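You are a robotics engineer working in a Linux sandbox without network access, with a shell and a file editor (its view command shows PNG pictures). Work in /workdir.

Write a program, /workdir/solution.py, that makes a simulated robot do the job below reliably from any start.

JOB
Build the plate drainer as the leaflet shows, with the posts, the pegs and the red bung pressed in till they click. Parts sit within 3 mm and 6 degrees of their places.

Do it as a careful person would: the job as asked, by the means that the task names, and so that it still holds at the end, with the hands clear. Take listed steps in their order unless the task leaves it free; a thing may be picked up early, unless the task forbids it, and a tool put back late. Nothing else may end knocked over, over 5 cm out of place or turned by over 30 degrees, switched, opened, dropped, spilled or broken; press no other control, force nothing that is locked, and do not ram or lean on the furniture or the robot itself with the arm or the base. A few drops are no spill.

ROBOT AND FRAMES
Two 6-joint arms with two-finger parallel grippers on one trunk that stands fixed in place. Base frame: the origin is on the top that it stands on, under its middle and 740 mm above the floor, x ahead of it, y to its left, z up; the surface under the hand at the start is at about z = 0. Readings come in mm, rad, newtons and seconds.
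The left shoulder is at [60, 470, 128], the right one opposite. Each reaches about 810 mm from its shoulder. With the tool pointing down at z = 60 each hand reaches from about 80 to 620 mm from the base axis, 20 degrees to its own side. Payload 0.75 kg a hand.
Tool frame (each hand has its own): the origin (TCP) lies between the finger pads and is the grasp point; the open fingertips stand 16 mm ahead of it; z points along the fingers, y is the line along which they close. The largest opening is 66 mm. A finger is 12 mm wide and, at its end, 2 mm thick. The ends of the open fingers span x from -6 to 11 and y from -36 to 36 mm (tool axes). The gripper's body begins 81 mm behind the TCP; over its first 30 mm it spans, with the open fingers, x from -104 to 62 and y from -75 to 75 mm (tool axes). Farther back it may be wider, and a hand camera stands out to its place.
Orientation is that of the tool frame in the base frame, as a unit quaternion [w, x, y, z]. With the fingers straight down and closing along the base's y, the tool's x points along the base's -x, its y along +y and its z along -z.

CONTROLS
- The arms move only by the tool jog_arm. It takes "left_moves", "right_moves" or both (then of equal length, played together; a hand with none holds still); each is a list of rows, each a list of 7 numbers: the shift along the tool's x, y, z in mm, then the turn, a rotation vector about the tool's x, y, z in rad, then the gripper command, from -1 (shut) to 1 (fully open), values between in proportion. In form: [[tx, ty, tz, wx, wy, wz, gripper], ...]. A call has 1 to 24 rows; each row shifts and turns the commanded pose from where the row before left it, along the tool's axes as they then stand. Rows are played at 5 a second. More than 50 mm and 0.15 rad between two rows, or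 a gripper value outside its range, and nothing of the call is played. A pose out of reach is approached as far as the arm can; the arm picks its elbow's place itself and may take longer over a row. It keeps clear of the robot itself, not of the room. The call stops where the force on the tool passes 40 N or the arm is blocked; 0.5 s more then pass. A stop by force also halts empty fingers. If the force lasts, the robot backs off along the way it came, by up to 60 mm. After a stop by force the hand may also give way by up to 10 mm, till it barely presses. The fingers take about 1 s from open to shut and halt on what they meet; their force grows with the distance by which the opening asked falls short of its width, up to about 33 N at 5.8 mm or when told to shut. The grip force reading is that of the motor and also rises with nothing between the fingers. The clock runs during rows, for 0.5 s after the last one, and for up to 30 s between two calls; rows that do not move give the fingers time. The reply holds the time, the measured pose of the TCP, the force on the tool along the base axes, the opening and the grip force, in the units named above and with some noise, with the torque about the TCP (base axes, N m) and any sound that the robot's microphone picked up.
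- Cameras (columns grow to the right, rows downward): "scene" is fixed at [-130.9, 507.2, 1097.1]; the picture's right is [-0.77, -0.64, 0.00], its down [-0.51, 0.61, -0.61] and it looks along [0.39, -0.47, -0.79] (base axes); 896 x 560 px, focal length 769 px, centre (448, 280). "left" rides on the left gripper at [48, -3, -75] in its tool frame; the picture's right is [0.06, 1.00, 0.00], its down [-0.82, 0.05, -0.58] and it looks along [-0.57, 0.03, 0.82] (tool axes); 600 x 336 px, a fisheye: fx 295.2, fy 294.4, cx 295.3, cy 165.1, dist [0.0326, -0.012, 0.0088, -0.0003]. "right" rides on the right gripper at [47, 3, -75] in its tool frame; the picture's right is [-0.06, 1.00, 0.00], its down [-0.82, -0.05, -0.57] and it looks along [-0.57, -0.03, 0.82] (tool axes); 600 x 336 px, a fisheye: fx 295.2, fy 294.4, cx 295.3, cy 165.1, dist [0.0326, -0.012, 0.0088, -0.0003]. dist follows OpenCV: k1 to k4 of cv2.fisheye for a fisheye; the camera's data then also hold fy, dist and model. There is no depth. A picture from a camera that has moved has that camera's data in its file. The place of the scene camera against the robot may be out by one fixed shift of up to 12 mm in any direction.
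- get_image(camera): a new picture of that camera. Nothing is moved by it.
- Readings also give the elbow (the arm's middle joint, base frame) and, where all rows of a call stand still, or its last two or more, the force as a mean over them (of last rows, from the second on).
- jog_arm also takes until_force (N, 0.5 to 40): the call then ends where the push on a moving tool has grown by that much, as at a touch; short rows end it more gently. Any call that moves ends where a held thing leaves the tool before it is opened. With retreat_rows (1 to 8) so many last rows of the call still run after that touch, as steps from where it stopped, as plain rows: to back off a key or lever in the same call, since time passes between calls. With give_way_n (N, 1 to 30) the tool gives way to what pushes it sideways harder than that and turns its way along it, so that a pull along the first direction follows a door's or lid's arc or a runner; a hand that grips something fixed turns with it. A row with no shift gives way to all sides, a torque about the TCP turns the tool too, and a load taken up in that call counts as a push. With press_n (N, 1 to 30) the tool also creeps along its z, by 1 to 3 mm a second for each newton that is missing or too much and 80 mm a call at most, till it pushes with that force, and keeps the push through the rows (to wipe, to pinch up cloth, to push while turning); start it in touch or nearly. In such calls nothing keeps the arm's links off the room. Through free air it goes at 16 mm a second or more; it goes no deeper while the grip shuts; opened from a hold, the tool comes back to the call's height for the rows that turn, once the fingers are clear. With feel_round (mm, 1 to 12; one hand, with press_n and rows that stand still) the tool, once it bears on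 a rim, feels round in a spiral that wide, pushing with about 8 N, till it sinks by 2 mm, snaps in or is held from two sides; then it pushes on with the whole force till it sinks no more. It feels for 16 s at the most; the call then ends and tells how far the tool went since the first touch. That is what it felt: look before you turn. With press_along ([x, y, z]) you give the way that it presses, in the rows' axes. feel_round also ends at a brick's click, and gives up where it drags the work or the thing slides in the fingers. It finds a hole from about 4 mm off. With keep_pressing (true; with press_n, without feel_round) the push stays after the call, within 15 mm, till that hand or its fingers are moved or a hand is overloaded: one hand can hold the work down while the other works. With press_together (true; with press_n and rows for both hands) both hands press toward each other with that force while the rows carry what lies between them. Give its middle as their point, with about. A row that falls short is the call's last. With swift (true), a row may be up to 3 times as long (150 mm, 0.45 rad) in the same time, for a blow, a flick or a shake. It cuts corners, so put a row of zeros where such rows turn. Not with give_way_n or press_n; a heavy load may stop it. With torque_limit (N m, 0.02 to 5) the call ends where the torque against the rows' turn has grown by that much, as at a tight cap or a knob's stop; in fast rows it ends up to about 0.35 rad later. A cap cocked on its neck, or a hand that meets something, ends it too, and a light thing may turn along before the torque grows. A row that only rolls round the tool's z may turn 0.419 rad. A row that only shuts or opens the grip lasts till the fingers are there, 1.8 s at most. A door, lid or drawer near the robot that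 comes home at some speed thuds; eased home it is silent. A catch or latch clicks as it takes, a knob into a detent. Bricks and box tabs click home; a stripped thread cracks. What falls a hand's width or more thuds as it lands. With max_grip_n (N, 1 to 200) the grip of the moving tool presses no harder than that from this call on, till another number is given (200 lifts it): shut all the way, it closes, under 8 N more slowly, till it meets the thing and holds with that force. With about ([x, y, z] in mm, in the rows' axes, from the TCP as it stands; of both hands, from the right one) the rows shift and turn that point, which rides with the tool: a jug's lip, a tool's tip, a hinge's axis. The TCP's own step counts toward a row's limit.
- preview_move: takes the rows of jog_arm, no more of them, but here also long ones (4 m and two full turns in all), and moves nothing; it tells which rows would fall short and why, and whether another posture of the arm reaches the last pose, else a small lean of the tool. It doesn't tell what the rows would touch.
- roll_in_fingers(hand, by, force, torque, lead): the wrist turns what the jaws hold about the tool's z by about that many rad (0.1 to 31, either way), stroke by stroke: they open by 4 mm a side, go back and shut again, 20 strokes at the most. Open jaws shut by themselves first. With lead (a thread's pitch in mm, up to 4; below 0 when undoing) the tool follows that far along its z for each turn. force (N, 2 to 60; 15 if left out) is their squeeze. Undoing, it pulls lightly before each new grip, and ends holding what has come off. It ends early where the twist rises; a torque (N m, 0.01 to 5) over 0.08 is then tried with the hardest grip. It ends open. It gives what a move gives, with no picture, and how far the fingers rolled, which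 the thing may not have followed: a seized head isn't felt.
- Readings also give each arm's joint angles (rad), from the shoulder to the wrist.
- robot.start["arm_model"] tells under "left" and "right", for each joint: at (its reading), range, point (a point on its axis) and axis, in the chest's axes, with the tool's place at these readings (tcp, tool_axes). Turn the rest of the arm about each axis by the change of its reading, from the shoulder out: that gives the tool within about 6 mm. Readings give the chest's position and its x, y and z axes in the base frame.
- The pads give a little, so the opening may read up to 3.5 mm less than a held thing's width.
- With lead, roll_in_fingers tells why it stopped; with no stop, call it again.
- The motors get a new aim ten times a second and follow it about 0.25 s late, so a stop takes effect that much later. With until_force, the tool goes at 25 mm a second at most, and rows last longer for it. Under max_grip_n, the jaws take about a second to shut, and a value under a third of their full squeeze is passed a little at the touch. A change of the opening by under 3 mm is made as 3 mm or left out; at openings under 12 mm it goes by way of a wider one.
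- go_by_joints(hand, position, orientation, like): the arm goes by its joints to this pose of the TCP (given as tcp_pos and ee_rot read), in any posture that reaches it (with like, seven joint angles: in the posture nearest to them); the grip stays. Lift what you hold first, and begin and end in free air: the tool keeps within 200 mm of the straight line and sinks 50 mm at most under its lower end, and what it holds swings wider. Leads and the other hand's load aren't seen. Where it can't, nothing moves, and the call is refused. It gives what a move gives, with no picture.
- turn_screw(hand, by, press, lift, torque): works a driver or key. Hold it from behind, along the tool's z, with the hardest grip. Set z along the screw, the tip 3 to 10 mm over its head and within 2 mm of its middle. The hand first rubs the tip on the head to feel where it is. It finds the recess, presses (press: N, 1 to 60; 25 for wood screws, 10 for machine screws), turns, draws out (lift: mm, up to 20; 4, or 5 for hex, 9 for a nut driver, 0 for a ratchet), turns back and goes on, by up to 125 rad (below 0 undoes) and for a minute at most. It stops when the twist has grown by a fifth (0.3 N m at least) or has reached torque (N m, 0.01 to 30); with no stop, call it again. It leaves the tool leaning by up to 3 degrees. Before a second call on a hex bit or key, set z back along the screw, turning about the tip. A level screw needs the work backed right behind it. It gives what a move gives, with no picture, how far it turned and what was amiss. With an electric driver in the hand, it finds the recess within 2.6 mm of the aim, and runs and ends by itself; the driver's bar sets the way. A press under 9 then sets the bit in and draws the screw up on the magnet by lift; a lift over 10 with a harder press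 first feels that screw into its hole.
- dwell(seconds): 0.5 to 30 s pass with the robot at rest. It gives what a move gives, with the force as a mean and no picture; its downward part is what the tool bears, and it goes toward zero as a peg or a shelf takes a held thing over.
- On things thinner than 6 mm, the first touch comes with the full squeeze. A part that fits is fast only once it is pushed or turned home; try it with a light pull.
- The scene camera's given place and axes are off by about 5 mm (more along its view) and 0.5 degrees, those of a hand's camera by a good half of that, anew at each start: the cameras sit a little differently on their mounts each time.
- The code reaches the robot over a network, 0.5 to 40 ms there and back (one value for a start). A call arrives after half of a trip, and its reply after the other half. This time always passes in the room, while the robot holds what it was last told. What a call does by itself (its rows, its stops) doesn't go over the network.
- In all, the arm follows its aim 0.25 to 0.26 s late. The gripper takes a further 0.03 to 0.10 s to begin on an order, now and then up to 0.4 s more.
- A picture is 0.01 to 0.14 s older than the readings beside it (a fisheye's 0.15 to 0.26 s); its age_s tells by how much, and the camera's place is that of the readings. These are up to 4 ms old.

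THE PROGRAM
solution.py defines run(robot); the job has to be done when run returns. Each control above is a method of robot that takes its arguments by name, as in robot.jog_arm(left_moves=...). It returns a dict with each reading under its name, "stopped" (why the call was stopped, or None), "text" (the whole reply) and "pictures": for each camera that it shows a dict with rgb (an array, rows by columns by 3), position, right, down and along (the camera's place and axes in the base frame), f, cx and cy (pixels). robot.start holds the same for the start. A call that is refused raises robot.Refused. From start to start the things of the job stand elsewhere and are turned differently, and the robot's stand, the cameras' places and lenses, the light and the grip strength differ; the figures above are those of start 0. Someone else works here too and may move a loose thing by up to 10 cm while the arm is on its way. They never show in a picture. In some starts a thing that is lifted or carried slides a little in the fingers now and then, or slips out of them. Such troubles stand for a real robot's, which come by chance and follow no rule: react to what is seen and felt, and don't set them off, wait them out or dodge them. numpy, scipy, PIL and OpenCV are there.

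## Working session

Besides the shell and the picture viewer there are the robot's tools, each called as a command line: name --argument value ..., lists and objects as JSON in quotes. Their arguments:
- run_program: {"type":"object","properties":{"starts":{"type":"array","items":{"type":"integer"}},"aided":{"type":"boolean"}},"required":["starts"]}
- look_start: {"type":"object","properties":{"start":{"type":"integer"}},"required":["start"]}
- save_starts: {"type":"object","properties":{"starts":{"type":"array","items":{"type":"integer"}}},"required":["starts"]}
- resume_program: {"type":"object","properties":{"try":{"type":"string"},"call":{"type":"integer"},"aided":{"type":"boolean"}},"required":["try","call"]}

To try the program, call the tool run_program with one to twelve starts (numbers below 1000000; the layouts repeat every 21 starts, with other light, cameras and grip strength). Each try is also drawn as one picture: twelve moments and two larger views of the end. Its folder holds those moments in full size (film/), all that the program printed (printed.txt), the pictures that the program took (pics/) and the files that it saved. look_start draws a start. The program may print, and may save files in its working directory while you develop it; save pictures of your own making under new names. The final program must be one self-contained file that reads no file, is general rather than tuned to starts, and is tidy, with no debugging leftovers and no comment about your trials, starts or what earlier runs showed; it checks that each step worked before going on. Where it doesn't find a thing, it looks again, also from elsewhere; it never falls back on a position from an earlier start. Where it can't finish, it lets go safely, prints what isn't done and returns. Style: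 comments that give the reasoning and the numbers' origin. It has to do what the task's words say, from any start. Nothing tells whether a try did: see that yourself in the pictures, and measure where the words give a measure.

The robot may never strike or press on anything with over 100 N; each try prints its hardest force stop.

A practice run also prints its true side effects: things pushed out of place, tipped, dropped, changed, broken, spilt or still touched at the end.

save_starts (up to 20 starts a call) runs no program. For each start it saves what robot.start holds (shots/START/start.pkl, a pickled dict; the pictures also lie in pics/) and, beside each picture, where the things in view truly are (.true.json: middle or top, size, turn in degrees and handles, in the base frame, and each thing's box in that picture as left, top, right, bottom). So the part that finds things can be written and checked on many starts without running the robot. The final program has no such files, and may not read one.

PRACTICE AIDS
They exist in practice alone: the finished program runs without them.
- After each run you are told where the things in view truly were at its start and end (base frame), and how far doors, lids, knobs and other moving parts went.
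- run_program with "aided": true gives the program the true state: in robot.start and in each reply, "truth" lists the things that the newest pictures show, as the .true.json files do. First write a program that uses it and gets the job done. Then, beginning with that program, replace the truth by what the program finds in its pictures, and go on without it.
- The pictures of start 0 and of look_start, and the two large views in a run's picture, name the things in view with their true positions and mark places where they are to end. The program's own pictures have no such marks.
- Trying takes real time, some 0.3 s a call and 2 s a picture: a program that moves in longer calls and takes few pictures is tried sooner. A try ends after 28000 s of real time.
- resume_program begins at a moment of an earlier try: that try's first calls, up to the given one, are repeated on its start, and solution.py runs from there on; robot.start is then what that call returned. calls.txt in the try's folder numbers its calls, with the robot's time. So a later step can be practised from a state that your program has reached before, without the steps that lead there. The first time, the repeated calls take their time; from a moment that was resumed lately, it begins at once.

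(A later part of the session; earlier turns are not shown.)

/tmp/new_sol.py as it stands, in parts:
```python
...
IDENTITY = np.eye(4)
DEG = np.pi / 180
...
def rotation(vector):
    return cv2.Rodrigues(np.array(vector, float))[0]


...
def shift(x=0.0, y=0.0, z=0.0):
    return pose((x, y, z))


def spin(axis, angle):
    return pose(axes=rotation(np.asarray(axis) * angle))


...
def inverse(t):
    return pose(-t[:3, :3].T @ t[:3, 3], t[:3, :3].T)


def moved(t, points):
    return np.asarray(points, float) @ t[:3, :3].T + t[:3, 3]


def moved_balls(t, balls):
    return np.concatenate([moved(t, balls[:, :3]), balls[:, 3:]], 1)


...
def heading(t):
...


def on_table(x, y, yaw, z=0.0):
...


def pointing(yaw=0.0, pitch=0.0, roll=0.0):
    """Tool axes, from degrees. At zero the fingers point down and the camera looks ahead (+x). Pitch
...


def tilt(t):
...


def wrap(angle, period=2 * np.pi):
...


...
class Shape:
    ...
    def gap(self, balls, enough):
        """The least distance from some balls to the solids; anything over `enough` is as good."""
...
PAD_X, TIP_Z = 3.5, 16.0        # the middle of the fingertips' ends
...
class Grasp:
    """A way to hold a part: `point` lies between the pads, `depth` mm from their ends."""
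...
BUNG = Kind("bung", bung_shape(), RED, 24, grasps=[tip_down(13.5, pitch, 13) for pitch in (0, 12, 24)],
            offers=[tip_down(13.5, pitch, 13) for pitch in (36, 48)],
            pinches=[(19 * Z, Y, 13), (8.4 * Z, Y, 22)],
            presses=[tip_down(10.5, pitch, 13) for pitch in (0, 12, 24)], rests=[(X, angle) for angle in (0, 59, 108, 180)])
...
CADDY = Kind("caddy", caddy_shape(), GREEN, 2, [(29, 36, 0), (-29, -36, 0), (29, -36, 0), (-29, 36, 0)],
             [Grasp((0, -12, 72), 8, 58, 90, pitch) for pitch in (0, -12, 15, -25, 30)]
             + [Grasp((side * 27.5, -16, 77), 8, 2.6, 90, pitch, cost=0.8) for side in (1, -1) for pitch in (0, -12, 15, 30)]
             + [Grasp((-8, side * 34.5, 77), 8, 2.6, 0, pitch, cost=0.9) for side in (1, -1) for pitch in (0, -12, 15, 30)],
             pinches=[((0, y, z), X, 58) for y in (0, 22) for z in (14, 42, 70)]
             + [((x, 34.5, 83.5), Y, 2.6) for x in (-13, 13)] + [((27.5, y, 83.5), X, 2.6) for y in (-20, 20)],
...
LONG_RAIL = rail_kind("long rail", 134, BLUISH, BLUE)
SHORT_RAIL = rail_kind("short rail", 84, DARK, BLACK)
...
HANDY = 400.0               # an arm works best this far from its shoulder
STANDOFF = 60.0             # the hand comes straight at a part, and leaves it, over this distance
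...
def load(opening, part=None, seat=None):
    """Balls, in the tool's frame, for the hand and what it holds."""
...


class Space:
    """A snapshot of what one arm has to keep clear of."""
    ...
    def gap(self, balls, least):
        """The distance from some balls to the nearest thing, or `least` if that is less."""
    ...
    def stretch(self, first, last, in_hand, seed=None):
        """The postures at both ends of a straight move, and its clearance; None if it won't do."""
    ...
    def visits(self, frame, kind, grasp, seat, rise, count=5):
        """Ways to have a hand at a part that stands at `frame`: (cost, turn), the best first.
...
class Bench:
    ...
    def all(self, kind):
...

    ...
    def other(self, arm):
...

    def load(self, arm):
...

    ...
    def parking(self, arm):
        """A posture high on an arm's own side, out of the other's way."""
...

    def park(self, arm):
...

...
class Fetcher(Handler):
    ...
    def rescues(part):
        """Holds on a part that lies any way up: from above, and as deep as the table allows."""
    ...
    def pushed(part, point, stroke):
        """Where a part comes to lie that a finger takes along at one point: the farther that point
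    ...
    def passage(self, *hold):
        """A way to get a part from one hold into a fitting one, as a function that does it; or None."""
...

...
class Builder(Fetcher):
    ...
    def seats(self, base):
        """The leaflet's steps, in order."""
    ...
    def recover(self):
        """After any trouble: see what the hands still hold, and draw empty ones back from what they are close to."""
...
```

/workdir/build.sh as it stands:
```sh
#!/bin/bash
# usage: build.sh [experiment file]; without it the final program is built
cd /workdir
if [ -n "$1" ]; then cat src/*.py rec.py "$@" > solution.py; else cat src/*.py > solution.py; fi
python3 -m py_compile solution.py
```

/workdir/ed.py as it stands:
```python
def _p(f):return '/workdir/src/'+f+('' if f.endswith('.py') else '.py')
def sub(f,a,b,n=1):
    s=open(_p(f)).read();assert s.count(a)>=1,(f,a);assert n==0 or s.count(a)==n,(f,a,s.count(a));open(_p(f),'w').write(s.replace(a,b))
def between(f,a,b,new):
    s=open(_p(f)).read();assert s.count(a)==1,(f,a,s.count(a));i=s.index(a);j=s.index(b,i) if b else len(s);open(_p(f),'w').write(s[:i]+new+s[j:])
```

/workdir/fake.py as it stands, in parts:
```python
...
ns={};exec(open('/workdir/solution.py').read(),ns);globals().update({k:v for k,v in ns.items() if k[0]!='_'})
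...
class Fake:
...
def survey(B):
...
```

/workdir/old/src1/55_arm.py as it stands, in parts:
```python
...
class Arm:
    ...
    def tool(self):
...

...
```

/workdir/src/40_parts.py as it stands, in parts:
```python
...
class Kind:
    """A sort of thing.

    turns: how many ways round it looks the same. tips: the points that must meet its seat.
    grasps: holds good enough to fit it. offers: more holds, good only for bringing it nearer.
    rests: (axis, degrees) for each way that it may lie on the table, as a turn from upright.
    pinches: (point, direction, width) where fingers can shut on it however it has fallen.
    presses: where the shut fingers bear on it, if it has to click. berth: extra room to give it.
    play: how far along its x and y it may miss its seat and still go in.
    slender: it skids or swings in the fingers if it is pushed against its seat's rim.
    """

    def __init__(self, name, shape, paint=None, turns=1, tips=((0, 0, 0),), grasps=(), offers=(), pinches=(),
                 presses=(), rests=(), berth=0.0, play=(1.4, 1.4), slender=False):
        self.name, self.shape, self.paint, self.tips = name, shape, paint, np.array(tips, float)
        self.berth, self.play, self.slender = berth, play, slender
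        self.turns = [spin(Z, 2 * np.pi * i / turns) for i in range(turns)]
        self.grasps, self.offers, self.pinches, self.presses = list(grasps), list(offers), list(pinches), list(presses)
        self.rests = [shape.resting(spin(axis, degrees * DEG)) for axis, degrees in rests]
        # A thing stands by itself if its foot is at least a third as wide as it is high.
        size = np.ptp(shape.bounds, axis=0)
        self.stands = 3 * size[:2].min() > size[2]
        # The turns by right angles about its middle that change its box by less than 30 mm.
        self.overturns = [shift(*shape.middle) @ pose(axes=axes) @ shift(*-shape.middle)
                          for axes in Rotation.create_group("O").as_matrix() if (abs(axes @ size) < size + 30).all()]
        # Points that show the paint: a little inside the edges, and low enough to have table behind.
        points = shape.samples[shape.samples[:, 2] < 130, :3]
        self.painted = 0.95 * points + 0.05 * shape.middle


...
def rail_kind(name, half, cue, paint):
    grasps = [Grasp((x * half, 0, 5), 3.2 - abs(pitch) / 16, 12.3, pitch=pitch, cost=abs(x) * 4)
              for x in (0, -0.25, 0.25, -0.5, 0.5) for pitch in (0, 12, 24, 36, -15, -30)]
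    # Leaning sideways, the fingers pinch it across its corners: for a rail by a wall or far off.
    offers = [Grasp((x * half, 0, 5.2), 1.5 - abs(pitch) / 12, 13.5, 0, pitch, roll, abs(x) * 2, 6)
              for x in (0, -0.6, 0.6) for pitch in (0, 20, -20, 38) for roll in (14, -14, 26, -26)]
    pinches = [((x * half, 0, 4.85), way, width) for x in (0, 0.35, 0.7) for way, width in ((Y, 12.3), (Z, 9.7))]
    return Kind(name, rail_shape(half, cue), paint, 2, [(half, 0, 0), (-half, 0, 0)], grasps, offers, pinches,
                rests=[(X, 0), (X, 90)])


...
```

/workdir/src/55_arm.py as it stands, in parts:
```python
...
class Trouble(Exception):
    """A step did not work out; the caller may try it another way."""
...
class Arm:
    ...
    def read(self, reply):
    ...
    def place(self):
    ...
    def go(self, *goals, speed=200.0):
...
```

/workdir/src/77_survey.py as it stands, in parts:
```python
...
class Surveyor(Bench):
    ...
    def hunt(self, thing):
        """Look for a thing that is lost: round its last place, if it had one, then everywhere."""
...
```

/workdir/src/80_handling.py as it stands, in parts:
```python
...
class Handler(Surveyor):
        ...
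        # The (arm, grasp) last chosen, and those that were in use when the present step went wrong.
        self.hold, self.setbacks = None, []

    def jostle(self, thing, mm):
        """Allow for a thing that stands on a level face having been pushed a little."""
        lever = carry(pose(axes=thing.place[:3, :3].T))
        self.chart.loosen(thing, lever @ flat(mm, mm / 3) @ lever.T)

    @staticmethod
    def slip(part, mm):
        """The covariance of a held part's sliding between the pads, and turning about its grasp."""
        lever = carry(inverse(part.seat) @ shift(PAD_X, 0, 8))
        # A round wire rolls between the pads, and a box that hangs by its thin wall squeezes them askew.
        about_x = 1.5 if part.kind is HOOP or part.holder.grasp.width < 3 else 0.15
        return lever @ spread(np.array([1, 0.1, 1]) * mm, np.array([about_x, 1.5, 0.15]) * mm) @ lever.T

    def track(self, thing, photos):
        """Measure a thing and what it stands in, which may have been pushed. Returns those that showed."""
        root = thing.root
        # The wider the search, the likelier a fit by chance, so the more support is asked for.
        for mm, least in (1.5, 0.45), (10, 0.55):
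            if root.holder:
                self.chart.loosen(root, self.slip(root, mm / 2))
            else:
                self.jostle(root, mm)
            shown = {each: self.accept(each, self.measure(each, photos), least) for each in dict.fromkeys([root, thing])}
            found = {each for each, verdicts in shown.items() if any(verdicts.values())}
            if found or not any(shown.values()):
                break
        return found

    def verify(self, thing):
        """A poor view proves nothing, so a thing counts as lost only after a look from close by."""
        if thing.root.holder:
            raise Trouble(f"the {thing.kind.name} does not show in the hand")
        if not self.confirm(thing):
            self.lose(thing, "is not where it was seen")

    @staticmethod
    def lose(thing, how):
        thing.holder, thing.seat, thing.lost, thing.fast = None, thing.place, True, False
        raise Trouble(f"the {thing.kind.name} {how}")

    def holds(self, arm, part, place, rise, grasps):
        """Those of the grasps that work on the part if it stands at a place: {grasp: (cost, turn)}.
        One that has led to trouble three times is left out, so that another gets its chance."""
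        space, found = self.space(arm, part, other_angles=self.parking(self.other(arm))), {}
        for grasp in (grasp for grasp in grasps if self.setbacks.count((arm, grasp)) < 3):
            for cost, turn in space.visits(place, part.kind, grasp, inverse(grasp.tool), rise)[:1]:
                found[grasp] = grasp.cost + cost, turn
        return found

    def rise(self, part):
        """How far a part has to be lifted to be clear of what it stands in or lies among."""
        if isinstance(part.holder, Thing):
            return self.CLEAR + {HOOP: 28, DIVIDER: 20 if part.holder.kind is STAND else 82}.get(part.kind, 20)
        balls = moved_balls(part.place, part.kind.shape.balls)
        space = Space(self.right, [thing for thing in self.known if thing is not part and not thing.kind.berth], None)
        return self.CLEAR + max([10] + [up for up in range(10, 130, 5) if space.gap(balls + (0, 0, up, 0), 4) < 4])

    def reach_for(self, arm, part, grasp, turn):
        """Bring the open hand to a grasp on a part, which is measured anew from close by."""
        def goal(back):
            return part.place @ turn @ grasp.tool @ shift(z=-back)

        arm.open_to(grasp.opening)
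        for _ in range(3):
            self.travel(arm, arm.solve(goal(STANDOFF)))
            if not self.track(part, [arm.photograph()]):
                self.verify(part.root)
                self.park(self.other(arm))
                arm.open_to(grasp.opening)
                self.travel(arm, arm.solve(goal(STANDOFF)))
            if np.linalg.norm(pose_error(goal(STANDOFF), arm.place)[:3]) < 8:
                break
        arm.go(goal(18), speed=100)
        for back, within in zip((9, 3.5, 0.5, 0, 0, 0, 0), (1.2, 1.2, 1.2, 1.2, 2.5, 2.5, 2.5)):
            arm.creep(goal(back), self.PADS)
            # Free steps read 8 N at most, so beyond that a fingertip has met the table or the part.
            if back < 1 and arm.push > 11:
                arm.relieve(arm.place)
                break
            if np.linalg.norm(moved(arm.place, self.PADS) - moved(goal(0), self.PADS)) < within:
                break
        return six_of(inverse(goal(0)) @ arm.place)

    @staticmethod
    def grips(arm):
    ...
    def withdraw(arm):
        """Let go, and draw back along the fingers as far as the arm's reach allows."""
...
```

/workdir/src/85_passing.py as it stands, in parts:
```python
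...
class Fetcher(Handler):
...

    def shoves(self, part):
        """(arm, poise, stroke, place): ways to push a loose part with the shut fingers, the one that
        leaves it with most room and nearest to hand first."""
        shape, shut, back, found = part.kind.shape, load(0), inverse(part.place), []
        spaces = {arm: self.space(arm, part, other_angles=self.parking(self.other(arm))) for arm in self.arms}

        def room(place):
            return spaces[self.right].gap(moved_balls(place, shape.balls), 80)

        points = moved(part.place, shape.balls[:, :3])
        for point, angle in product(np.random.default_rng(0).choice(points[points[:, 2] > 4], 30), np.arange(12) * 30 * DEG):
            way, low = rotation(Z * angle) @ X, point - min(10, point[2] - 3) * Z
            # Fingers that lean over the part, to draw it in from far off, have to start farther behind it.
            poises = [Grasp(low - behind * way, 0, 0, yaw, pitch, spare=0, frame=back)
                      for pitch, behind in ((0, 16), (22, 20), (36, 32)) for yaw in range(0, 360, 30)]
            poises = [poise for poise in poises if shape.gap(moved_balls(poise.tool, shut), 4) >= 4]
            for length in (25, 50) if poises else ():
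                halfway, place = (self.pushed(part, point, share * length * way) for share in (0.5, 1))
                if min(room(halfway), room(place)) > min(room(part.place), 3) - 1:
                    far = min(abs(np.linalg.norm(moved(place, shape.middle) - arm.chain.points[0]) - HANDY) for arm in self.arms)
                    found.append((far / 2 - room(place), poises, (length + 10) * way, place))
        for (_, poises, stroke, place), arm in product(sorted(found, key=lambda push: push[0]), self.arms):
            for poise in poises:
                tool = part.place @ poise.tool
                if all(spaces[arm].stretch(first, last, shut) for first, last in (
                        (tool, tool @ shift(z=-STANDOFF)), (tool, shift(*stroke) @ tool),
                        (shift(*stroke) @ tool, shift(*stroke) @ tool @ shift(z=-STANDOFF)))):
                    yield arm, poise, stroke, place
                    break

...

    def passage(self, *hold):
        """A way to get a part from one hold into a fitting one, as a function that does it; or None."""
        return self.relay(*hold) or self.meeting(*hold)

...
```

```bash
cd /workdir && cat fake.py | head -120; head -c 1500 drop.py; cat ov.py | head -40
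```

```text
"""Kinematic stand-in for the robot, to catch crashes before a real try."""
import pickle,numpy as np,sys,os,time
ns={};exec(open('/workdir/solution.py').read(),ns);globals().update({k:v for k,v in ns.items() if k[0]!='_'})
FG={'left':5,'right':5}
class Fake:
    class Refused(Exception):pass
    def __init__(s,n):
        s.start=pickle.load(open(f'/workdir/shots/{n%21 or 20}/start.pkl','rb'));s.A={d:Arm(s,d) for d in('left','right')};s.o=dict(s.start,pictures={},stopped=None,text='')
    def jog_arm(s,**k):
        for d,a in s.A.items():
            for r in k.get(d+'_moves',[]):
                assert np.linalg.norm(r[:3])<=50 and np.linalg.norm(r[3:6])<=.15
                g=a.chain.forward(a.command)[0]@nudge(np.array(r[:6]))
                for _ in range(4):t,J=a.chain.slopes(a.command);a.command=a.command+np.linalg.lstsq(J,pose_error(g,t),rcond=None)[0]
                a.angles=np.clip(a.angles,a.command-a.lag(a.command,np.ones(6)),a.command-a.lag(a.command,-np.ones(6)))
                s.o[d+'_finger_gap']=max(33*(r[6]+1),FG[d])
            t=a.chain.forward(a.angles)[0];q=Rotation.from_matrix(t[:3,:3]).as_quat()
            s.o[d+'_tcp_pos']=t[:3,3];s.o[d+'_ee_rot']=[q[3],*q[:3]];s.o[d+'_joint angles']=np.insert(a.angles,2,0)
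        return dict(s.o)
    def get_image(s,camera):
        a=s.A[camera];c=a.chain.forward(a.angles)[0]@a.given_mount
        return dict(text='',pictures={camera:dict(s.start['pictures'][camera],rgb=np.zeros((336,600,3),np.uint8)+9,position=c[:3,3],right=c[:3,0],down=c[:3,1],along=c[:3,2])})
class _F:
    support=.8;merit=9
    def __init__(s,p):s.photo=p
Bench.measure=lambda B,t,ps:[_F(p) for p in ps]
Bench.accept=lambda B,t,fs,l:{f.photo:True for f in fs}
_r=Handler.reach_for
def _r2(B,arm,part,g,t):
    FG[arm.side]=max(g.width-1,0);return _r(B,arm,part,g,t)
Handler.reach_for=_r2
def _press(B,arm,most,travel):arm.clicked=most>20
Handler.press=_press
exec(open('/workdir/xt.py').read())
ROOMS={1:(744,-637),18:(744,-686)}
def survey(B):
    T={}
    for name,x,y,yaw in TRUE[n%21]:T.setdefault(name,[]).append(on_table(x,y,yaw*DEG))
    b=T['drainer base'][0];lx=b[0,3]+130
    if n%21==10:lx=545
    B.add(ROOM,on_table(*ROOMS.get(n%21,(744,-585)),0),flat(10,1));B.add(LEAFLET,on_table(*{11:(514,-199),17:(538,-203),18:(522,-253),20:(524,-199),1:(546,-224)}.get(n%21,(542,-175)),0),flat(10,1));B.add(LEAFLET,on_table(542,1098+ROOMS.get(n%21,(744,-585))[1],0),flat(10,1))
    base=B.add(BASE,b,flat(1,.3))
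    h=T['plate hoop'];c=np.mean([t[:3,3] for t in h],0)
    stand=B.add(STAND,pose(c,h[0][:3,:3]),flat(5,1.5));block=B.add(BLOCK,T['corner post'][0]@shift(45,20),flat(5,2))
    for H in(stand,block):
        for k,s in PACKED[H.kind]:B.add(k,s,spread(.2,.3),H)
    for name,k in(('spoon caddy',CADDY),('drain bung',BUNG),('long rail',LONG_RAIL),('short rail',SHORT_RAIL)):
        for t in T.get(name,[]):B.add(k,t,flat(5,2))
    for a in B.arms:a.photograph()
    return base
Surveyor.survey=survey
if len(sys.argv)>1 and sys.argv[1]=='quick':
    sys.argv.pop(1);Handler.watch=lambda B,p,u=():B.other(p.holder).angles
if __name__=='__main__':
  for n in map(int,sys.argv[1:]):
    os.makedirs(f'/tmp/f_start{n}',exist_ok=True);os.chdir(f'/tmp/f_start{n}');ns['_LOG'][0]=None;print('==',n,flush=True);ns['run'](Fake(n))
# test harness: parts are let go of on purpose, some rows after they were taken, to practise the recovery
DROPS={};_COUNT={}
_grips=Handler.grips
_pick=Handler.pick
def _pick2(B,arm,part,*a):
    k=part.kind.name;d=DROPS[k].pop(0) if DROPS.get(k) and not part.taken else None
    _COUNT.pop(arm,None)
    if d:_COUNT[arm]=[d,part]
    _pick(B,arm,part,*a)
Handler.pick=_pick2
_play3=Arm.play
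def _play4(a,commands,**k):
    c=_COUNT.get(a)
    if not c or c[1].holder is not a:return _play3(a,commands,**k)
    if len(commands)<c[0]:
        c[0]-=len(commands);return _play3(a,commands,**k)
    del _COUNT[a];n=c[0];rows=[];here=a.chain.forward(a.command)[0]
    for i,q in enumerate((commands+[commands[-1]]*3)[:min(n+2,24)]):
        there=a.chain.forward(q)[0];rows.append([*six_of(inverse(here)@there).tolist(),-1 if i<n-1 else min(1,2*(a.grasp.width+14)/OPEN-1)]);here=there;a.command=q.copy()
    a.read(a.robot.jog_arm(**{a.side+'_moves':rows}));note('DROP',c[1].kind.name,c[1].place[:3,3]);a.open_to(0);raise Trouble('test drop')
Arm.play=_play4
def _build(B):
    base=B.survey();S=list(B.seats(base))
    for i in PLAN:
        try:B.install(S[i])
        except Trouble as e:
            print('SKIP',S[i].kind.name,repr(e));note('SKIP',traceback.format_exc());B.finish()
            for t in B.all(S[i].kind):
                if t.taken and t not in B.fitted:B.fitted.append(t)
Builder.build=_build
_hunt=Surveyor.hunt
def _hunt2(B,t):
    B.looks=0;_hunt(B,t);note('FOUND',t.kind.name,m"""ov.py RUN n1 n2 ... : overlays of the chart on the run's pictures. n may be n:x0,y0,x1,y1"""
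from dv import *
KINDS={k.name:k for k in list(globals().values()) if isinstance(k,Kind)}
def loadov(run,n,log=None):
    log=log or pickle.load(open(run+'/log.pkl','rb'));d=pickle.load(open(f'{run}/ov/{n:04d}.pkl','rb'))
    c=dict(log[n][2]['pictures'][d['side']]);c['rgb']=cv2.imread(f"{run}/im/{n:04d}_{d['side']}.png")[...,::-1]
    ph=Photo(c);ph.clear=cv2.imdecode(d['clear'],0);ph.cam=d['cam'];ph.number=n
    return ph,[(KINDS[k],p,s) for k,p,s in d['things']]
def show(run,n,crop=None,w=900,draw=True,log=None):
    ph,T=loadov(run,n,log);crop=crop or (0,0,600,336);s=w/(crop[2]-crop[0])
    im=cv2.resize((255*(np.clip(ph.rgb,0,255)/255)**.75).astype(np.uint8),None,fx=s,fy=s,interpolation=cv2.INTER_CUBIC)[...,::-1].copy()
    items=[(k.shape,inverse(ph.cam)@p) for k,p,_ in T]
    for (k,p,on),it in zip(T,items):
        if not(on and draw):continue
        _,px,nn,_=ph.edges(*it,[x for x in items if x is not it])
        for a,b in zip(px,nn):
            a=(a+.5)*s-.5;t=b[::-1]*(1,-1)*max(1,s*.4);cv2.line(im,tuple(((a-t)*16).astype(int)),tuple(((a+t)*16).astype(int)),(0,255,0) if k.name in('base','stand','block') else (255,0,255),1,cv2.LINE_AA,4)
    im=im[int(crop[1]*s):int(crop[3]*s),int(crop[0]*s):int(crop[2]*s)].copy();cv2.putText(im,f'{run[5:]} {n}',(3,16),0,.55,(0,255,255),1);return im
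if __name__=='__main__':
    ims=[];crop=None;w=800;cols=2;draw=True
    for a in sys.argv[1:]:
        if a.startswith('runs'):run=a.rstrip('/');log=pickle.load(open(run+'/log.pkl','rb'))
        elif a.startswith('c='):crop=tuple(map(int,a[2:].split(','))) if a[2:] else None
        elif a.startswith('w='):w=int(a[2:]);cols=1800//w
        elif a.startswith('d='):draw=a=='d=1'
        else:ims.append(show(run,int(a),crop,w,draw,log))
    tile(ims,'a',cols)
```

```bash
cd /workdir && python3 ov.py w=600 runs/028_start130 745 755 769 778 780 793 810 838 899 && sed -n 870,890p runs/028_start130/trace.txt | cut -c1-200
```

```text
> reach_for left short rail grasp[]  #776 t=1042.2 cpu=178
   [778] l short rail n=146 s=0.75 [-2.6 -3.6 -2. ] [ 0.5  0.3 -0.6] 
   [780] l short rail n=149 s=0.72 [-0.   2.1  0.1] [ 0.4 -0.3  0.5] 
< reach_for [-0.82 -1.09 -0.56 -0.   -0.    0.  ]
> hunt short rail #791 t=1087.9 cpu=179
> rummage short rail   #800 t=1097.8 cpu=180
   [793] l short rail n=206 s=0.66 [25.  -1.2 -1.1] [ -0.    0.1 -10.1] 
   [795] l short rail n=208 s=0.69 [26.  -1.5  0.1] [  0.1   0.  -10. ] 
   [797] l short rail n=187 s=0.61 [26.  -3.4 -0.1] [ -0.2  -0.  -10.2] 
   [799] l short rail n=202 s=0.69 [25.6 -2.1 -0.6] [ -0.2  -0.  -10.2] 
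< rummage True
> rummage short rail   #808 t=1125.2 cpu=198
   [801] l short rail n=140 s=0.80 [ 1.6  0.5 -0.7] [ 3.1 -0.9 -0.3] 
   [803] l short rail n=203 s=0.71 [3.  0.8 0.6] [ 3.4 -0.9 -0.7] 
   [805] l short rail n=164 s=0.72 [ 0.6 -0.2  0.3] [ 3.  -0.3 -0.4] 
   [807] l short rail n=192 s=0.72 [0.6 0.1 0.3] [ 3.4 -0.2 -0.2] 
< rummage True
> reach_for left short rail grasp[]  #808 t=1125.2 cpu=225
   [810] l short rail n=136 s=0.73 [ 0.6  0.7 -0.4] [-0.5  0.7  1.1] 
< reach_for [ 0.55 -0.4  -0.76  0.    0.    0.  ]
> hunt short rail #819 t=1167.8 cpu=225
```

View /workdir/v/a.png

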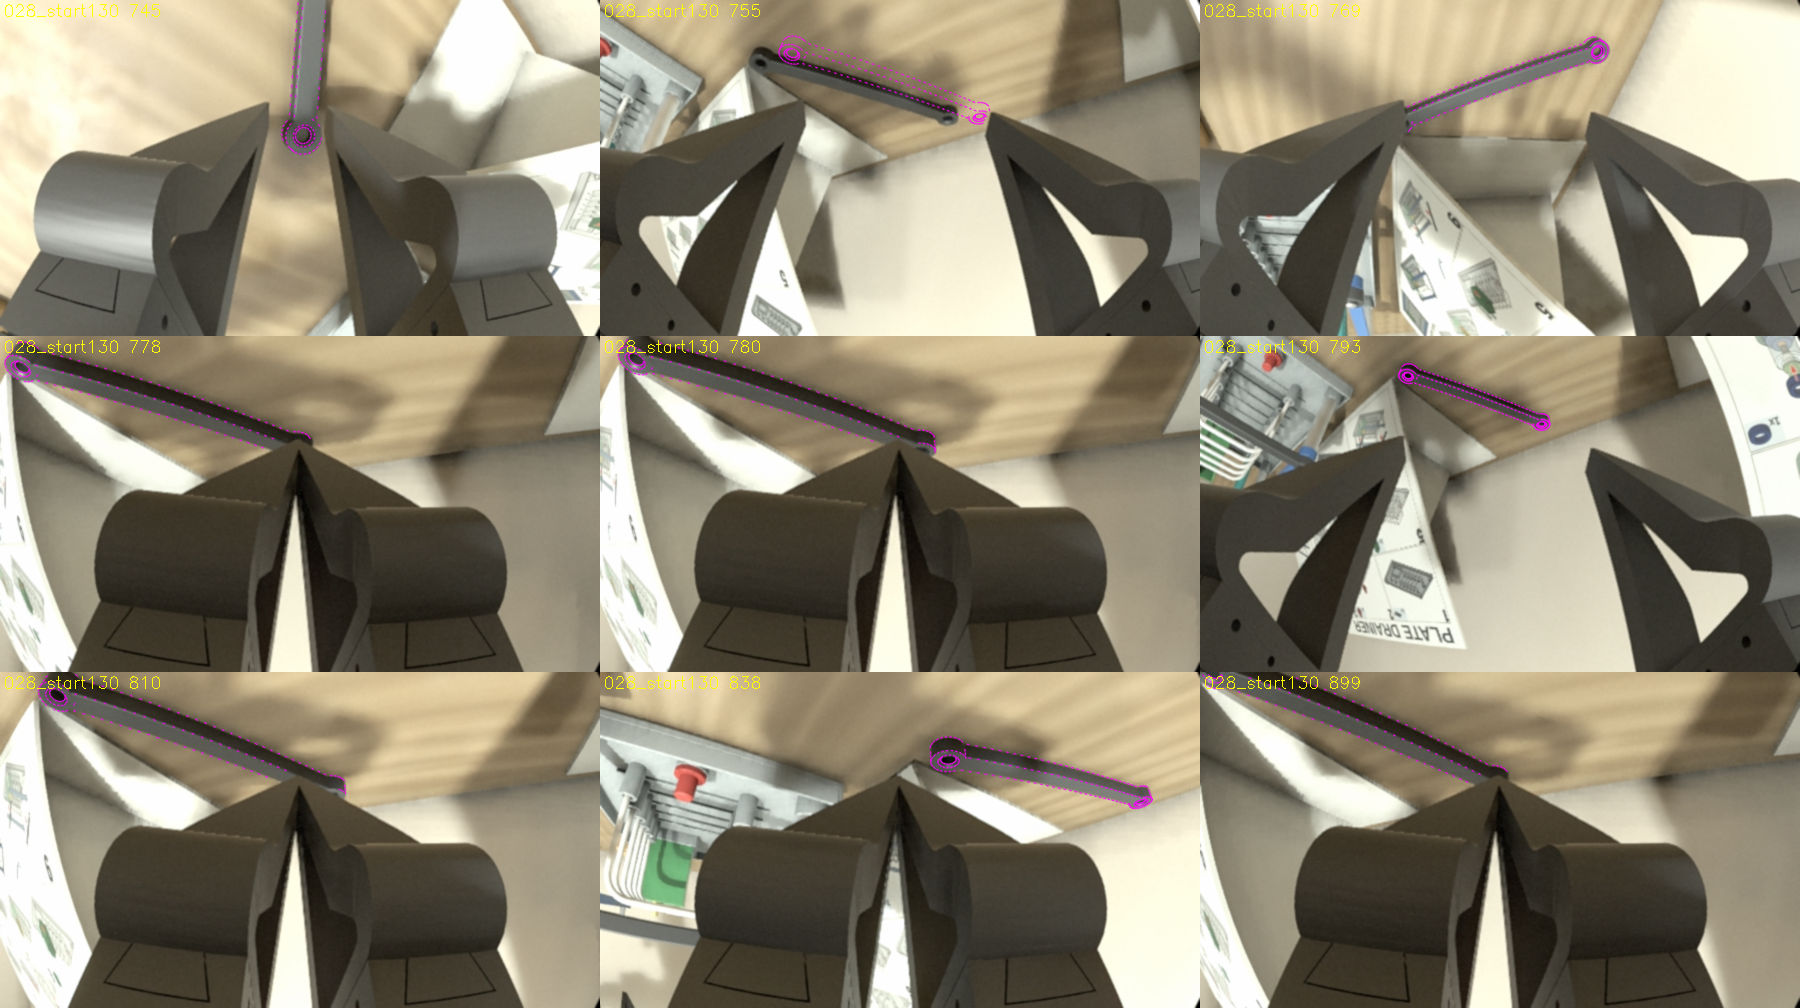

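```bash
cd /workdir && cat > mc.py <<'EOF'
"""mc.py kinds count: how often a displaced loose part has no hold."""
import sys,pickle,time
args=sys.argv[1:];sys.argv=sys.argv[:1]
src=open('/workdir/fake.py').read().split("if len(sys.argv)>1")[0]
exec(src)
os.makedirs('/tmp/mc',exist_ok=True);os.chdir('/tmp/mc')
def scene(k,kind):
    global n;n=k
    R=ns['Rec'](Fake(k));B=Builder(R);base=survey(B)
    for s in B.seats(base):
        if s.kind is kind:break
        p=[t for t in B.all(s.kind) if t not in B.fitted]
        if not p:continue
        p=p[0];p.holder,p.seat,p.fast=s.holder,s.where,False;B.fitted.append(p)
    return B,s
def samples(B,part,count,rng):
    p0=part.seat.copy();sp=Space(B.right,[t for t in B.things if t is not part],None);out=[]
    for kind,_ in sp.solids:pass
    while len(out)<count:
        r,a=rng.uniform(20,100),rng.uniform(0,2*np.pi)
        p=shift(r*np.cos(a),r*np.sin(a))@p0@spin(Z,rng.uniform(-15,15)*DEG)
        balls=moved_balls(p,part.kind.shape.balls)
        if min(k.shape.gap(moved_balls(back,balls),9) for k,back in sp.solids)>2 and balls[:,0].min()>-20:out.append(p)
    return out
def any_hold(B,part,grasps):
    for arm in sorted(B.arms,key=lambda a:np.linalg.norm(a.chain.points[0]-part.place[:3,3])):
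        space=B.space(arm,part,other_angles=B.parking(B.other(arm)));rise=B.rise(part)
        for g in grasps:
            if space.visits(part.place,part.kind,g,inverse(g.tool),rise,1):return True
    return False
if __name__=='__main__':
    kind={'S':SHORT_RAIL,'L':LONG_RAIL,'B':BUNG,'C':CADDY}[args[0]];bad=[];tot=0
    for k in range(21):
        B,seat=scene(k,kind);rng=np.random.default_rng(k)
        for i,part in enumerate(B.all(kind)):
            p0=part.seat.copy()
            for p in samples(B,part,int(args[1]),rng):
                part.seat=p;tot+=1
                if not(any_hold(B,part,kind.grasps+kind.offers) or any_hold(B,part,B.rescues(part))):bad.append((k,i,p))
            part.seat=p0
    print(args[0],len(bad),'of',tot)
    print(' '.join(f'{k}:({p[0,3]:.0f},{p[1,3]:.0f},{wrap(heading(p),np.pi)/DEG:.0f})' for k,i,p in bad[:60]))
    pickle.dump(bad,open(f'/workdir/bad_{args[0]}.pkl','wb'))
EOF
(time timeout 560 python3 mc.py S 12) > o1.txt 2>&1 &
(time timeout 560 python3 mc.py L 12; timeout 200 python3 mc.py B 12;  timeout 200 python3 mc.py C 12) > o2.txt 2>&1; wait; cat o1.txt o2.txt
```

```text
S 29 of 504
2:(418,140,-82) 3:(620,66,3) 4:(651,111,29) 4:(600,88,30) 4:(617,98,28) 4:(582,88,41) 9:(626,151,57) 9:(677,157,63) 9:(673,169,75) 10:(522,-105,84) 10:(532,-70,-90) 10:(495,-117,89) 10:(513,-181,-85) 10:(513,-159,-79) 14:(632,159,63) 14:(623,161,58) 15:(672,160,-79) 15:(704,167,-88) 15:(676,167,-90) 15:(707,181,-88) 16:(652,123,37) 16:(656,131,31) 17:(645,225,-38) 18:(615,114,-55) 18:(630,100,-75) 19:(662,160,-78) 19:(698,143,-73) 19:(676,149,-85) 19:(681,153,-79)

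real	0m34.089s
user	0m30.266s
sys	0m0.347s
L 7 of 504
1:(358,-601,-5) 1:(292,-632,0) 1:(306,-622,4) 1:(352,-606,-1) 4:(335,-570,0) 4:(352,-560,-2) 4:(410,-564,7)

real	0m26.481s
user	0m23.309s
sys	0m0.371s
B 1 of 252
10:(626,284,-15)
C 0 of 252
```

```bash
cd /workdir && awk '/install bung/{c=1} c' runs/028_start131/trace.txt | head -40 | cut -c1-220; cat plan3.py | head -30
```

```text
> install bung #60 t=108.1 cpu=54
> pick right bung grasp[0]  #60 t=108.1 cpu=55
> reach_for right bung grasp[0]  #61 t=111.0 cpu=55
   [63] r bung n=54 s=0.65 [0.6 1.2 0.8] [ 0.4 -0.3  2. ] 
< reach_for [-0.15  0.23 -0.73  0.01 -0.    0.  ]
    68 right stopped in row 2 (right hand): the force on the tool passed its limit at 40 N (the readings are from after the stop); the commanded pose is now the measured one
!  pick the right arm stopped in row 2 (right hand): the force on the tool passed its limit at 40 N (the readings are from after the stop); the commanded pose is now the measured one
> recover #69 t=120.9 cpu=55
> pick right bung grasp[0]  #71 t=123.5 cpu=55
> reach_for right bung grasp[0]  #71 t=123.5 cpu=55
   [73] r bung n=53 s=0.62 [-1.  -1.5  1.1] [ 0.1 -0.1 -1.9] 
< reach_for [ 0.98  0.61 -0.12 -0.    0.    0.  ]
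> fit bung bung  #80 t=133.0 cpu=56
> watch bung  #81 t=135.7 cpu=56
< watch [ 1.47  0.71  1.41 -1.17  1.27  2.04]
   [83] l base n=633 s=0.56 [ 1.2 -1.6  0.9] [-0.2 -0.2 -0.1] 
   [84] r base n=202 s=0.72 [-0.5 -1.   0.8] [-0.1  0.1 -0. ] 
   [83] l bung n=38 s=0.64 [ 0.9 -1.7  1.3] [-0.3 -0.2 -0.1] 
   [84] r bung n=22 s=0.72 [ 0.8 -0.1  1. ] [-0.1 -0.1 -0. ] 
> lower bung  bung 4 #85 t=142.7 cpu=59
    85 [-1.8  2.8  8.5] F [4.  6.6 2. ] gap 11.5 lag [-3 -2 -7 -2  5  2] 
    86 [-0.3  0.5  8.1] F [1.1 2.4 2.7] gap 11.5 lag [ -2  -2  11  -3 -10   3] 
    87 [0.9 0.3 7.3] F [-2.6 -2.4  2.6] gap 11.5 lag [ -2  -3  17  -3 -12   3] 
    88 [0.9 0.2 4.1] F [2.4 2.3 3.2] gap 11.5 lag [-2 -5 10 -2 -4  3] 
    89 [-0.9  0.3  0.7] F [2.7 3.9 2.1] gap 11.5 lag [-2 -4  0 -3  1  3] 
    90 [ 0.1 -0.6 -1. ] F [5.5 7.4 2.6] gap 11.5 lag [  0  -4 -15  -3   9  -3] 
    91 [ 0.2 -0.7 -2.2] F [0.5 0.6 5. ] gap 11.5 lag [ 2  8 -1  0  5 -4] 
< lower [ 0.25 -0.69  4.81]
> press right 33 13 #92 t=149.9 cpu=59
    92 [-0.2 -0.2 -1.6  0.2 -0.1 -0. ] F [ 7.4  9.3 11.9] gap 11.5 lag [ 2 21 -2  0 13 -3] 
    93 [-0.3 -0.3 -2.1  0.1 -0.   0. ] F [ 3.4  4.  14.8] gap 11.5 lag [ 2 34  3  1 15 -3] 
    94 [-0.1 -0.3 -5.2 -0.1  0.1 -0. ] F [-0.2 -0.7 17.2] gap 11.5 lag [ 3 41  9  1 18 -3] heard: snap
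    95 [ 0.1 -0.1 -5.1 -0.4  0.4  0.2] F [-1.6 -3.2  4.4] gap 11.5 lag [ 3  4  8 -2  2  1] 
< fit True
> install hoop #98 t=157.5 cpu=59
> pick right hoop grasp[1]  #98 t=157.5 cpu=60
> reach_for right hoop grasp[1]  #100 t=168.6 cpu=62
   [102] r stand n=637 s=0.73 [-0.4 -1.1 -0.3] [-0.1  0.1 -0.1] 
   [102] r hoop n=97 s=0.68 [0.3 0.2 0.6] [0.2 0.  0. ] 
< reach_for [-0.3   0.95  1.74 -0.   -0.    0.01]
del CADDY.grasps[:5]
def _build(B):
    base=B.survey();seat=[s for s in B.seats(base) if s.kind is CADDY][0]
    for i in range(4):
        B.install(seat);part=B.fitted.pop()
        if i<3:
            CADDY.grasps[:]=CADDY.grasps[3:]+CADDY.grasps[:3]
            arm=B.right;h=B.holds(arm,part,part.place,B.rise(part),CADDY.grasps[:8]);g=min(h,key=lambda g:h[g][0]);B.pick(arm,part,g,h[g][1]);B.park(arm)
Builder.build=_build
```

```bash
cd /workdir && cat > t44.py <<'EOF'
import pickle,numpy as np
np.set_printoptions(suppress=True,precision=2,linewidth=200)
L=pickle.load(open('runs/028_start131/log.pkl','rb'))
for i in list(range(62,71))+list(range(74,80)):
    n,k,o=L[i]
    if n!='jog_arm':continue
    print(i,len(k['right_moves']),o['right_tcp_pos'],o['right_contact_force'],o['right_finger_gap'],o['right_grasp_force'],o['right_joint angles'])
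EOF
python3 t44.py
```

```text
62 13 [105.5, -40.2, 85.3] [-1.6, -8.4, 0.0] 22.6 0.0 [1.484, 0.325, 0.0, 1.616, -0.042, 1.201, 1.564]
64 4 [106.4, -32.9, 44.8] [0.4, 0.6, 4.4] 22.6 0.1 [1.482, 0.393, 0.0, 1.656, -0.04, 1.077, 1.532]
65 2 [106.3, -34.1, 35.3] [2.0, 1.0, 4.1] 22.6 0.0 [1.482, 0.408, 0.0, 1.665, -0.04, 1.061, 1.532]
66 2 [105.3, -34.8, 30.6] [-1.3, 0.7, 3.3] 22.6 0.0 [1.482, 0.415, 0.0, 1.672, -0.037, 1.049, 1.529]
67 2 [105.3, -34.8, 27.3] [0.2, 0.3, 3.1] 22.6 0.0 [1.482, 0.422, 0.0, 1.676, -0.037, 1.04, 1.529]
68 2 [105.7, -35.7, 26.8] [-0.1, 2.6, 1.3] 11.1 32.9 [1.48, 0.419, 0.0, 1.679, -0.035, 1.037, 1.52]
69 2 [106.7, -36.0, 26.9] [-0.2, -3.3, -0.7] 22.9 0.0 [1.48, 0.419, 0.0, 1.679, -0.04, 1.038, 1.524]
70 5 [106.0, -35.1, 90.9] [0.2, 1.5, -5.8] 22.9 0.2 [1.482, 0.33, 0.0, 1.59, -0.038, 1.213, 1.525]
74 4 [107.6, -37.7, 43.3] [0.8, 1.5, 3.8] 22.9 0.1 [1.478, 0.386, 0.0, 1.674, -0.04, 1.072, 1.541]
75 2 [104.9, -36.4, 34.7] [-0.2, -0.7, 3.4] 22.9 0.2 [1.482, 0.403, 0.0, 1.676, -0.035, 1.056, 1.545]
76 2 [104.4, -35.7, 29.8] [0.4, 1.2, 2.8] 22.9 0.1 [1.484, 0.414, 0.0, 1.679, -0.035, 1.042, 1.545]
77 2 [103.9, -36.1, 26.7] [0.8, 0.6, 2.6] 22.9 0.0 [1.482, 0.414, 0.0, 1.691, -0.031, 1.025, 1.541]
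78 2 [103.9, -36.2, 26.6] [0.0, 0.8, 4.9] 11.1 33.1 [1.482, 0.414, 0.0, 1.691, -0.031, 1.025, 1.541]
79 4 [104.6, -34.4, 57.4] [0.1, 0.5, -4.9] 11.1 32.8 [1.482, 0.37, 0.0, 1.644, -0.031, 1.114, 1.536]
```

```bash
cd /workdir && cat > e.py <<'EOF'
from ed import *
sub('40_parts', '''    presses: where the shut fingers bear on it, if it has to click. berth: extra room to give it.
''', '''    presses: where the shut fingers bear on it, if it has to click. berth: extra room to give it.
    eyes: the mouths of upright holes, by which a fingertip can draw it along.
''')
sub('40_parts', '''                 presses=(), rests=(), berth=0.0, play=(1.4, 1.4), slender=False):
        self.name, self.shape, self.paint, self.tips = name, shape, paint, np.array(tips, float)
        self.berth, self.play, self.slender = berth, play, slender
''', '''                 presses=(), eyes=(), rests=(), berth=0.0, play=(1.4, 1.4), slender=False):
        self.name, self.shape, self.paint, self.tips = name, shape, paint, np.array(tips, float)
        self.eyes, self.berth, self.play, self.slender = eyes, berth, play, slender
''')
sub('40_parts', '''                rests=[(X, 0), (X, 90)])
''', '''                eyes=[(half, 0, 9.7), (-half, 0, 9.7)], rests=[(X, 0), (X, 90)])
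''')
between('85_passing', '    def shoves(self, part):', '    def passage(self, *hold):', '''    @staticmethod
    def hooks(part):
        """(point, poises, stroke, steps): ways to draw a part by one of its eyes. The corner of the leaning
        fingertips sinks 3.5 mm into the eye, and is aimed 8 mm deeper so that it bears with some 3 N."""
        for eye in part.kind.eyes if tilt(part.place) < 10 * DEG else ():
            point = moved(part.place, eye)
            poises = [Grasp(point - 3.5 * Z - 4.75 * pointing(yaw, pitch) @ X, 0, 0, yaw, pitch, spare=0, frame=inverse(part.place))
                      for pitch in (35, 25, 47) for yaw in range(0, 360, 20)]
            for length, angle in product((35, 70, 105), np.arange(12) * 30 * DEG):
                stroke = length * rotation(Z * angle) @ X
                yield point, poises, stroke, [-8 * Z, stroke - 8 * Z, stroke + 8 * Z]

    @staticmethod
    def nudges(part):
        """As `hooks`, for pushing a part from behind."""
        shape, shut, back = part.kind.shape, load(0), inverse(part.place)
        points = moved(part.place, shape.balls[:, :3])
        for point, angle in product(np.random.default_rng(0).choice(points[points[:, 2] > 4], 30), np.arange(12) * 30 * DEG):
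            way, low = rotation(Z * angle) @ X, point - min(10, point[2] - 3) * Z
            # Fingers that lean over the part, to draw it in from far off, have to start farther behind it.
            poises = [Grasp(low - behind * way, 0, 0, yaw, pitch, spare=0, frame=back)
                      for pitch, behind in ((0, 16), (22, 20), (36, 32)) for yaw in range(0, 360, 30)]
            poises = [poise for poise in poises if shape.gap(moved_balls(poise.tool, shut), 4) >= 4]
            for length in (25, 50) if poises else ():
                yield point, poises, length * way, [(length + 10) * way, (length + 2) * way]

    def shoves(self, part, means):
        """(arm, poise, steps, place): of some ways to move a loose part with the shut fingers those that an
        arm can do, the one that leaves the part with most room and nearest to hand first."""
        shape, shut, found = part.kind.shape, load(0), []
        spaces = {arm: self.space(arm, part, other_angles=self.parking(self.other(arm))) for arm in self.arms}

        def room(place):
            return spaces[self.right].gap(moved_balls(place, shape.balls), 80)

        @cache
        def reaches(arm, poise):
            return spaces[arm].stretch(part.place @ poise.tool, part.place @ poise.tool @ shift(z=-STANDOFF), shut)

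        for point, poises, stroke, steps in means:
            places = [self.pushed(part, point, share * stroke) for share in (0.3, 0.65, 1)]
            if min(map(room, places)) > min(room(part.place), 3) - 1:
                far = min(abs(np.linalg.norm(moved(places[-1], shape.middle) - arm.chain.points[0]) - HANDY) for arm in self.arms)
                found.append((far / 2 - room(places[-1]), poises, steps, places[-1]))
        for (_, poises, steps, place), arm in product(sorted(found, key=lambda push: push[0]), self.arms):
            for poise in (poise for poise in poises if reaches(arm, poise)):
                end = shift(*steps[-1] * (1, 1, 0)) @ part.place @ poise.tool
                if all(spaces[arm].stretch(end, other, shut) for other in (part.place @ poise.tool, end @ shift(z=-STANDOFF))):
                    yield arm, poise, steps, place
                    break

    def shove(self, part):
        """Move a part that no grasp can get at to where one can, or else more into the open. A push
        may glance off, so it is drawn if it can be."""
        if part.holder:
            raise Trouble(f"the {part.kind.name} is out of reach")
        options, grasps = [], part.kind.grasps + part.kind.offers + self.rescues(part)
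        for option in chain(*(islice(self.shoves(part, means(part)), 40) for means in (self.hooks, self.nudges))):
            options.append(option)
            if any(self.holds(arm, part, option[3], self.CLEAR + 10, grasps) for arm in self.arms):
                options = [option]
                break
        if not options:
            raise Trouble(f"the {part.kind.name} is out of reach")
        arm, arm.grasp, steps, place = options[0]
        self.park(self.other(arm))
        self.reach_for(arm, part, arm.grasp, IDENTITY)
        part.seat, part.lost = place, True
        arm.go(*(shift(*step) @ arm.place for step in steps), speed=30)
        self.withdraw(arm)

''')
EOF
python3 e.py && ./build.sh none.py && cat > mc2.py <<'EOF'
"""mc2.py kind: what shove plans for the places without a hold."""
import sys
a=sys.argv[1:];sys.argv=sys.argv[:1]
exec(open('/workdir/mc.py').read().split("if __name__")[0])
kind={'S':SHORT_RAIL,'L':LONG_RAIL}[a[0]]
bad=pickle.load(open(f'/workdir/bad_{a[0]}.pkl','rb'))
if a[0]=='S':bad=[(4,1,on_table(620,90,29*DEG)),(4,1,on_table(640,53,5*DEG))]+bad
def f(p):return f'({p[0,3]:.0f},{p[1,3]:.0f},{wrap(heading(p),np.pi)/DEG:.0f})'
for k,i,p in bad[int(a[1])::int(a[2])]:
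    B,seat=scene(k,kind);part=B.all(kind)[i];part.seat=p;t=time.time();out=f'{k}:{f(p)}'
    for _ in range(3):
        try:B.shove(part)
        except Trouble as e:out+=' '+str(e);break
        part.lost=False;arm=[x for x in B.arms if x.grasp][0]
        out+=f' -> {f(part.place)} lean {180-tilt(arm.place)/DEG:.0f} z{(part.place@arm.grasp.tool@shift(PAD_X,0,TIP_Z))[2,3]:.0f}'
        if any_hold(B,part,kind.grasps+kind.offers):out+=' OK';break
    print(out,f'{time.time()-t:.0f}s',flush=True)
EOF
timeout 560 python3 mc2.py S 0 2 > o1.txt 2>&1 &
(timeout 400 python3 mc2.py S 1 2; timeout 160 python3 mc2.py L 0 1) > o2.txt 2>&1; wait; cat o1.txt o2.txt
```

```text
4:(620,90,29) -> (528,39,28) lean 47 z10 OK 1s
2:(418,140,-82) -> (404,242,-73) lean 35 z9 OK 3s
4:(651,111,29) -> (606,139,-15) lean 35 z9 OK 3s
4:(617,98,28) -> (591,115,-3) lean 35 z9 OK 3s
9:(626,151,57) -> (595,153,27) lean 35 z9 OK 3s
9:(673,169,75) -> (635,180,28) lean 35 z9 OK 2s
10:(532,-70,-90) -> (532,35,-90) lean 47 z10 OK 3s
10:(513,-181,-85) the short rail is out of reach 11s
14:(632,159,63) -> (605,163,32) lean 35 z9 OK 2s
15:(672,160,-79) -> (617,191,-38) lean 35 z9 OK 2s
15:(676,167,-90) -> (630,191,-46) lean 47 z10 OK 1s
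16:(652,123,37) -> (606,124,11) lean 35 z9 OK 2s
17:(645,225,-38) -> (554,253,-16) lean 35 z9 OK 2s
18:(630,100,-75) -> (572,132,-36) lean 47 z10 OK 2s
19:(698,143,-73) -> (661,190,-55) lean 47 z10 OK 1s
19:(681,153,-79) -> (650,171,-50) lean 47 z10 OK 1s
4:(640,53,5) the short rail is out of reach 8s
3:(620,66,3) -> (526,91,-16) lean 35 z9 OK 3s
4:(600,88,30) -> (608,127,-16) lean 35 z9 OK 3s
4:(582,88,41) -> (602,135,-3) lean 35 z9 OK 2s
9:(677,157,63) -> (628,161,18) lean 35 z9 OK 2s
10:(522,-105,84) -> (512,-87,-82) lean 47 z10 -> (509,-52,-84) lean 35 z9 OK 8s
10:(495,-117,89) -> (495,-82,89) lean 35 z9 OK 2s
10:(513,-159,-79) the short rail is out of reach 11s
14:(623,161,58) -> (609,197,11) lean 35 z9 OK 3s
15:(704,167,-88) -> (711,179,81) lean 36 z3 -> (680,161,52) lean 47 z10 -> (620,162,10) lean 35 z9 OK 21s
15:(707,181,-88) a way is out of the left arm's reach 9s
16:(656,131,31) -> (560,107,13) lean 35 z9 OK 2s
18:(615,114,-55) -> (578,124,-35) lean 36 z3 OK 6s
19:(662,160,-78) -> (648,167,-63) lean 35 z9 OK 1s
19:(676,149,-85) -> (647,164,-54) lean 35 z9 OK 1s
1:(358,-601,-5) -> (419,-590,6) lean 35 z9 OK 1s
1:(292,-632,0) -> (397,-631,0) lean 47 z10 -> (432,-631,0) lean 47 z10 -> (397,-631,0) lean 47 z10 39s
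1:(306,-622,4) -> (411,-619,2) lean 47 z10 -> (473,-603,10) lean 47 z10 OK 29s
1:(352,-606,-1) -> (446,-584,12) lean 47 z10 OK 3s
4:(335,-570,0) -> (397,-556,9) lean 47 z10 OK 4s
4:(352,-560,-2) -> (445,-539,11) lean 47 z10 OK 2s
4:(410,-564,7) -> (442,-555,11) lean 35 z9 OK 3s
```

```bash
cd /workdir && cat > plan4.py <<'EOF'
_sh=Fetcher.shoves
def _shoves(B,part,means):
    m=list(means);_rng.shuffle(m)
    for x in m:
        for o in _sh(B,part,[x]):
            sp=B.space(B.right,part)
            if sp.gap(moved_balls(o[3],part.kind.shape.balls),20)>8 and moved(o[3],part.kind.shape.balls[:,:3])[:,0].min()>30:yield o
_rng=np.random.default_rng(1);Fetcher.shoves=_shoves
def _build(B):
    B.survey()
    def f(p):return f'({p[0,3]:.0f},{p[1,3]:.0f},{wrap(heading(p),np.pi)/DEG:.0f})'
    for part in B.all(SHORT_RAIL)[::-1]+B.all(LONG_RAIL):
        for i in range(3 if part.kind is SHORT_RAIL else 2):
            try:
                a=part.place;B.shove(part);b=part.place;arm=min(B.arms,key=lambda x:np.linalg.norm(x.place[:3,3]-b[:3,3]));lean=180-tilt(arm.place)/DEG
                F=[o[arm.side+'_contact_force'] for n,k,o in arm.robot.log[-5:] if n=='jog_arm']
                B.hunt(part);print(part.kind.name[0],arm.side[0],f'lean {lean:.0f}',f(a),'want',f(b),'got',f(part.place),'Fmax',round(np.abs(F).max()))
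            except Trouble as e:print(e);B.recover()
Builder.build=_build
EOF
./build.sh plan4.py
```

```text
(no output)
```

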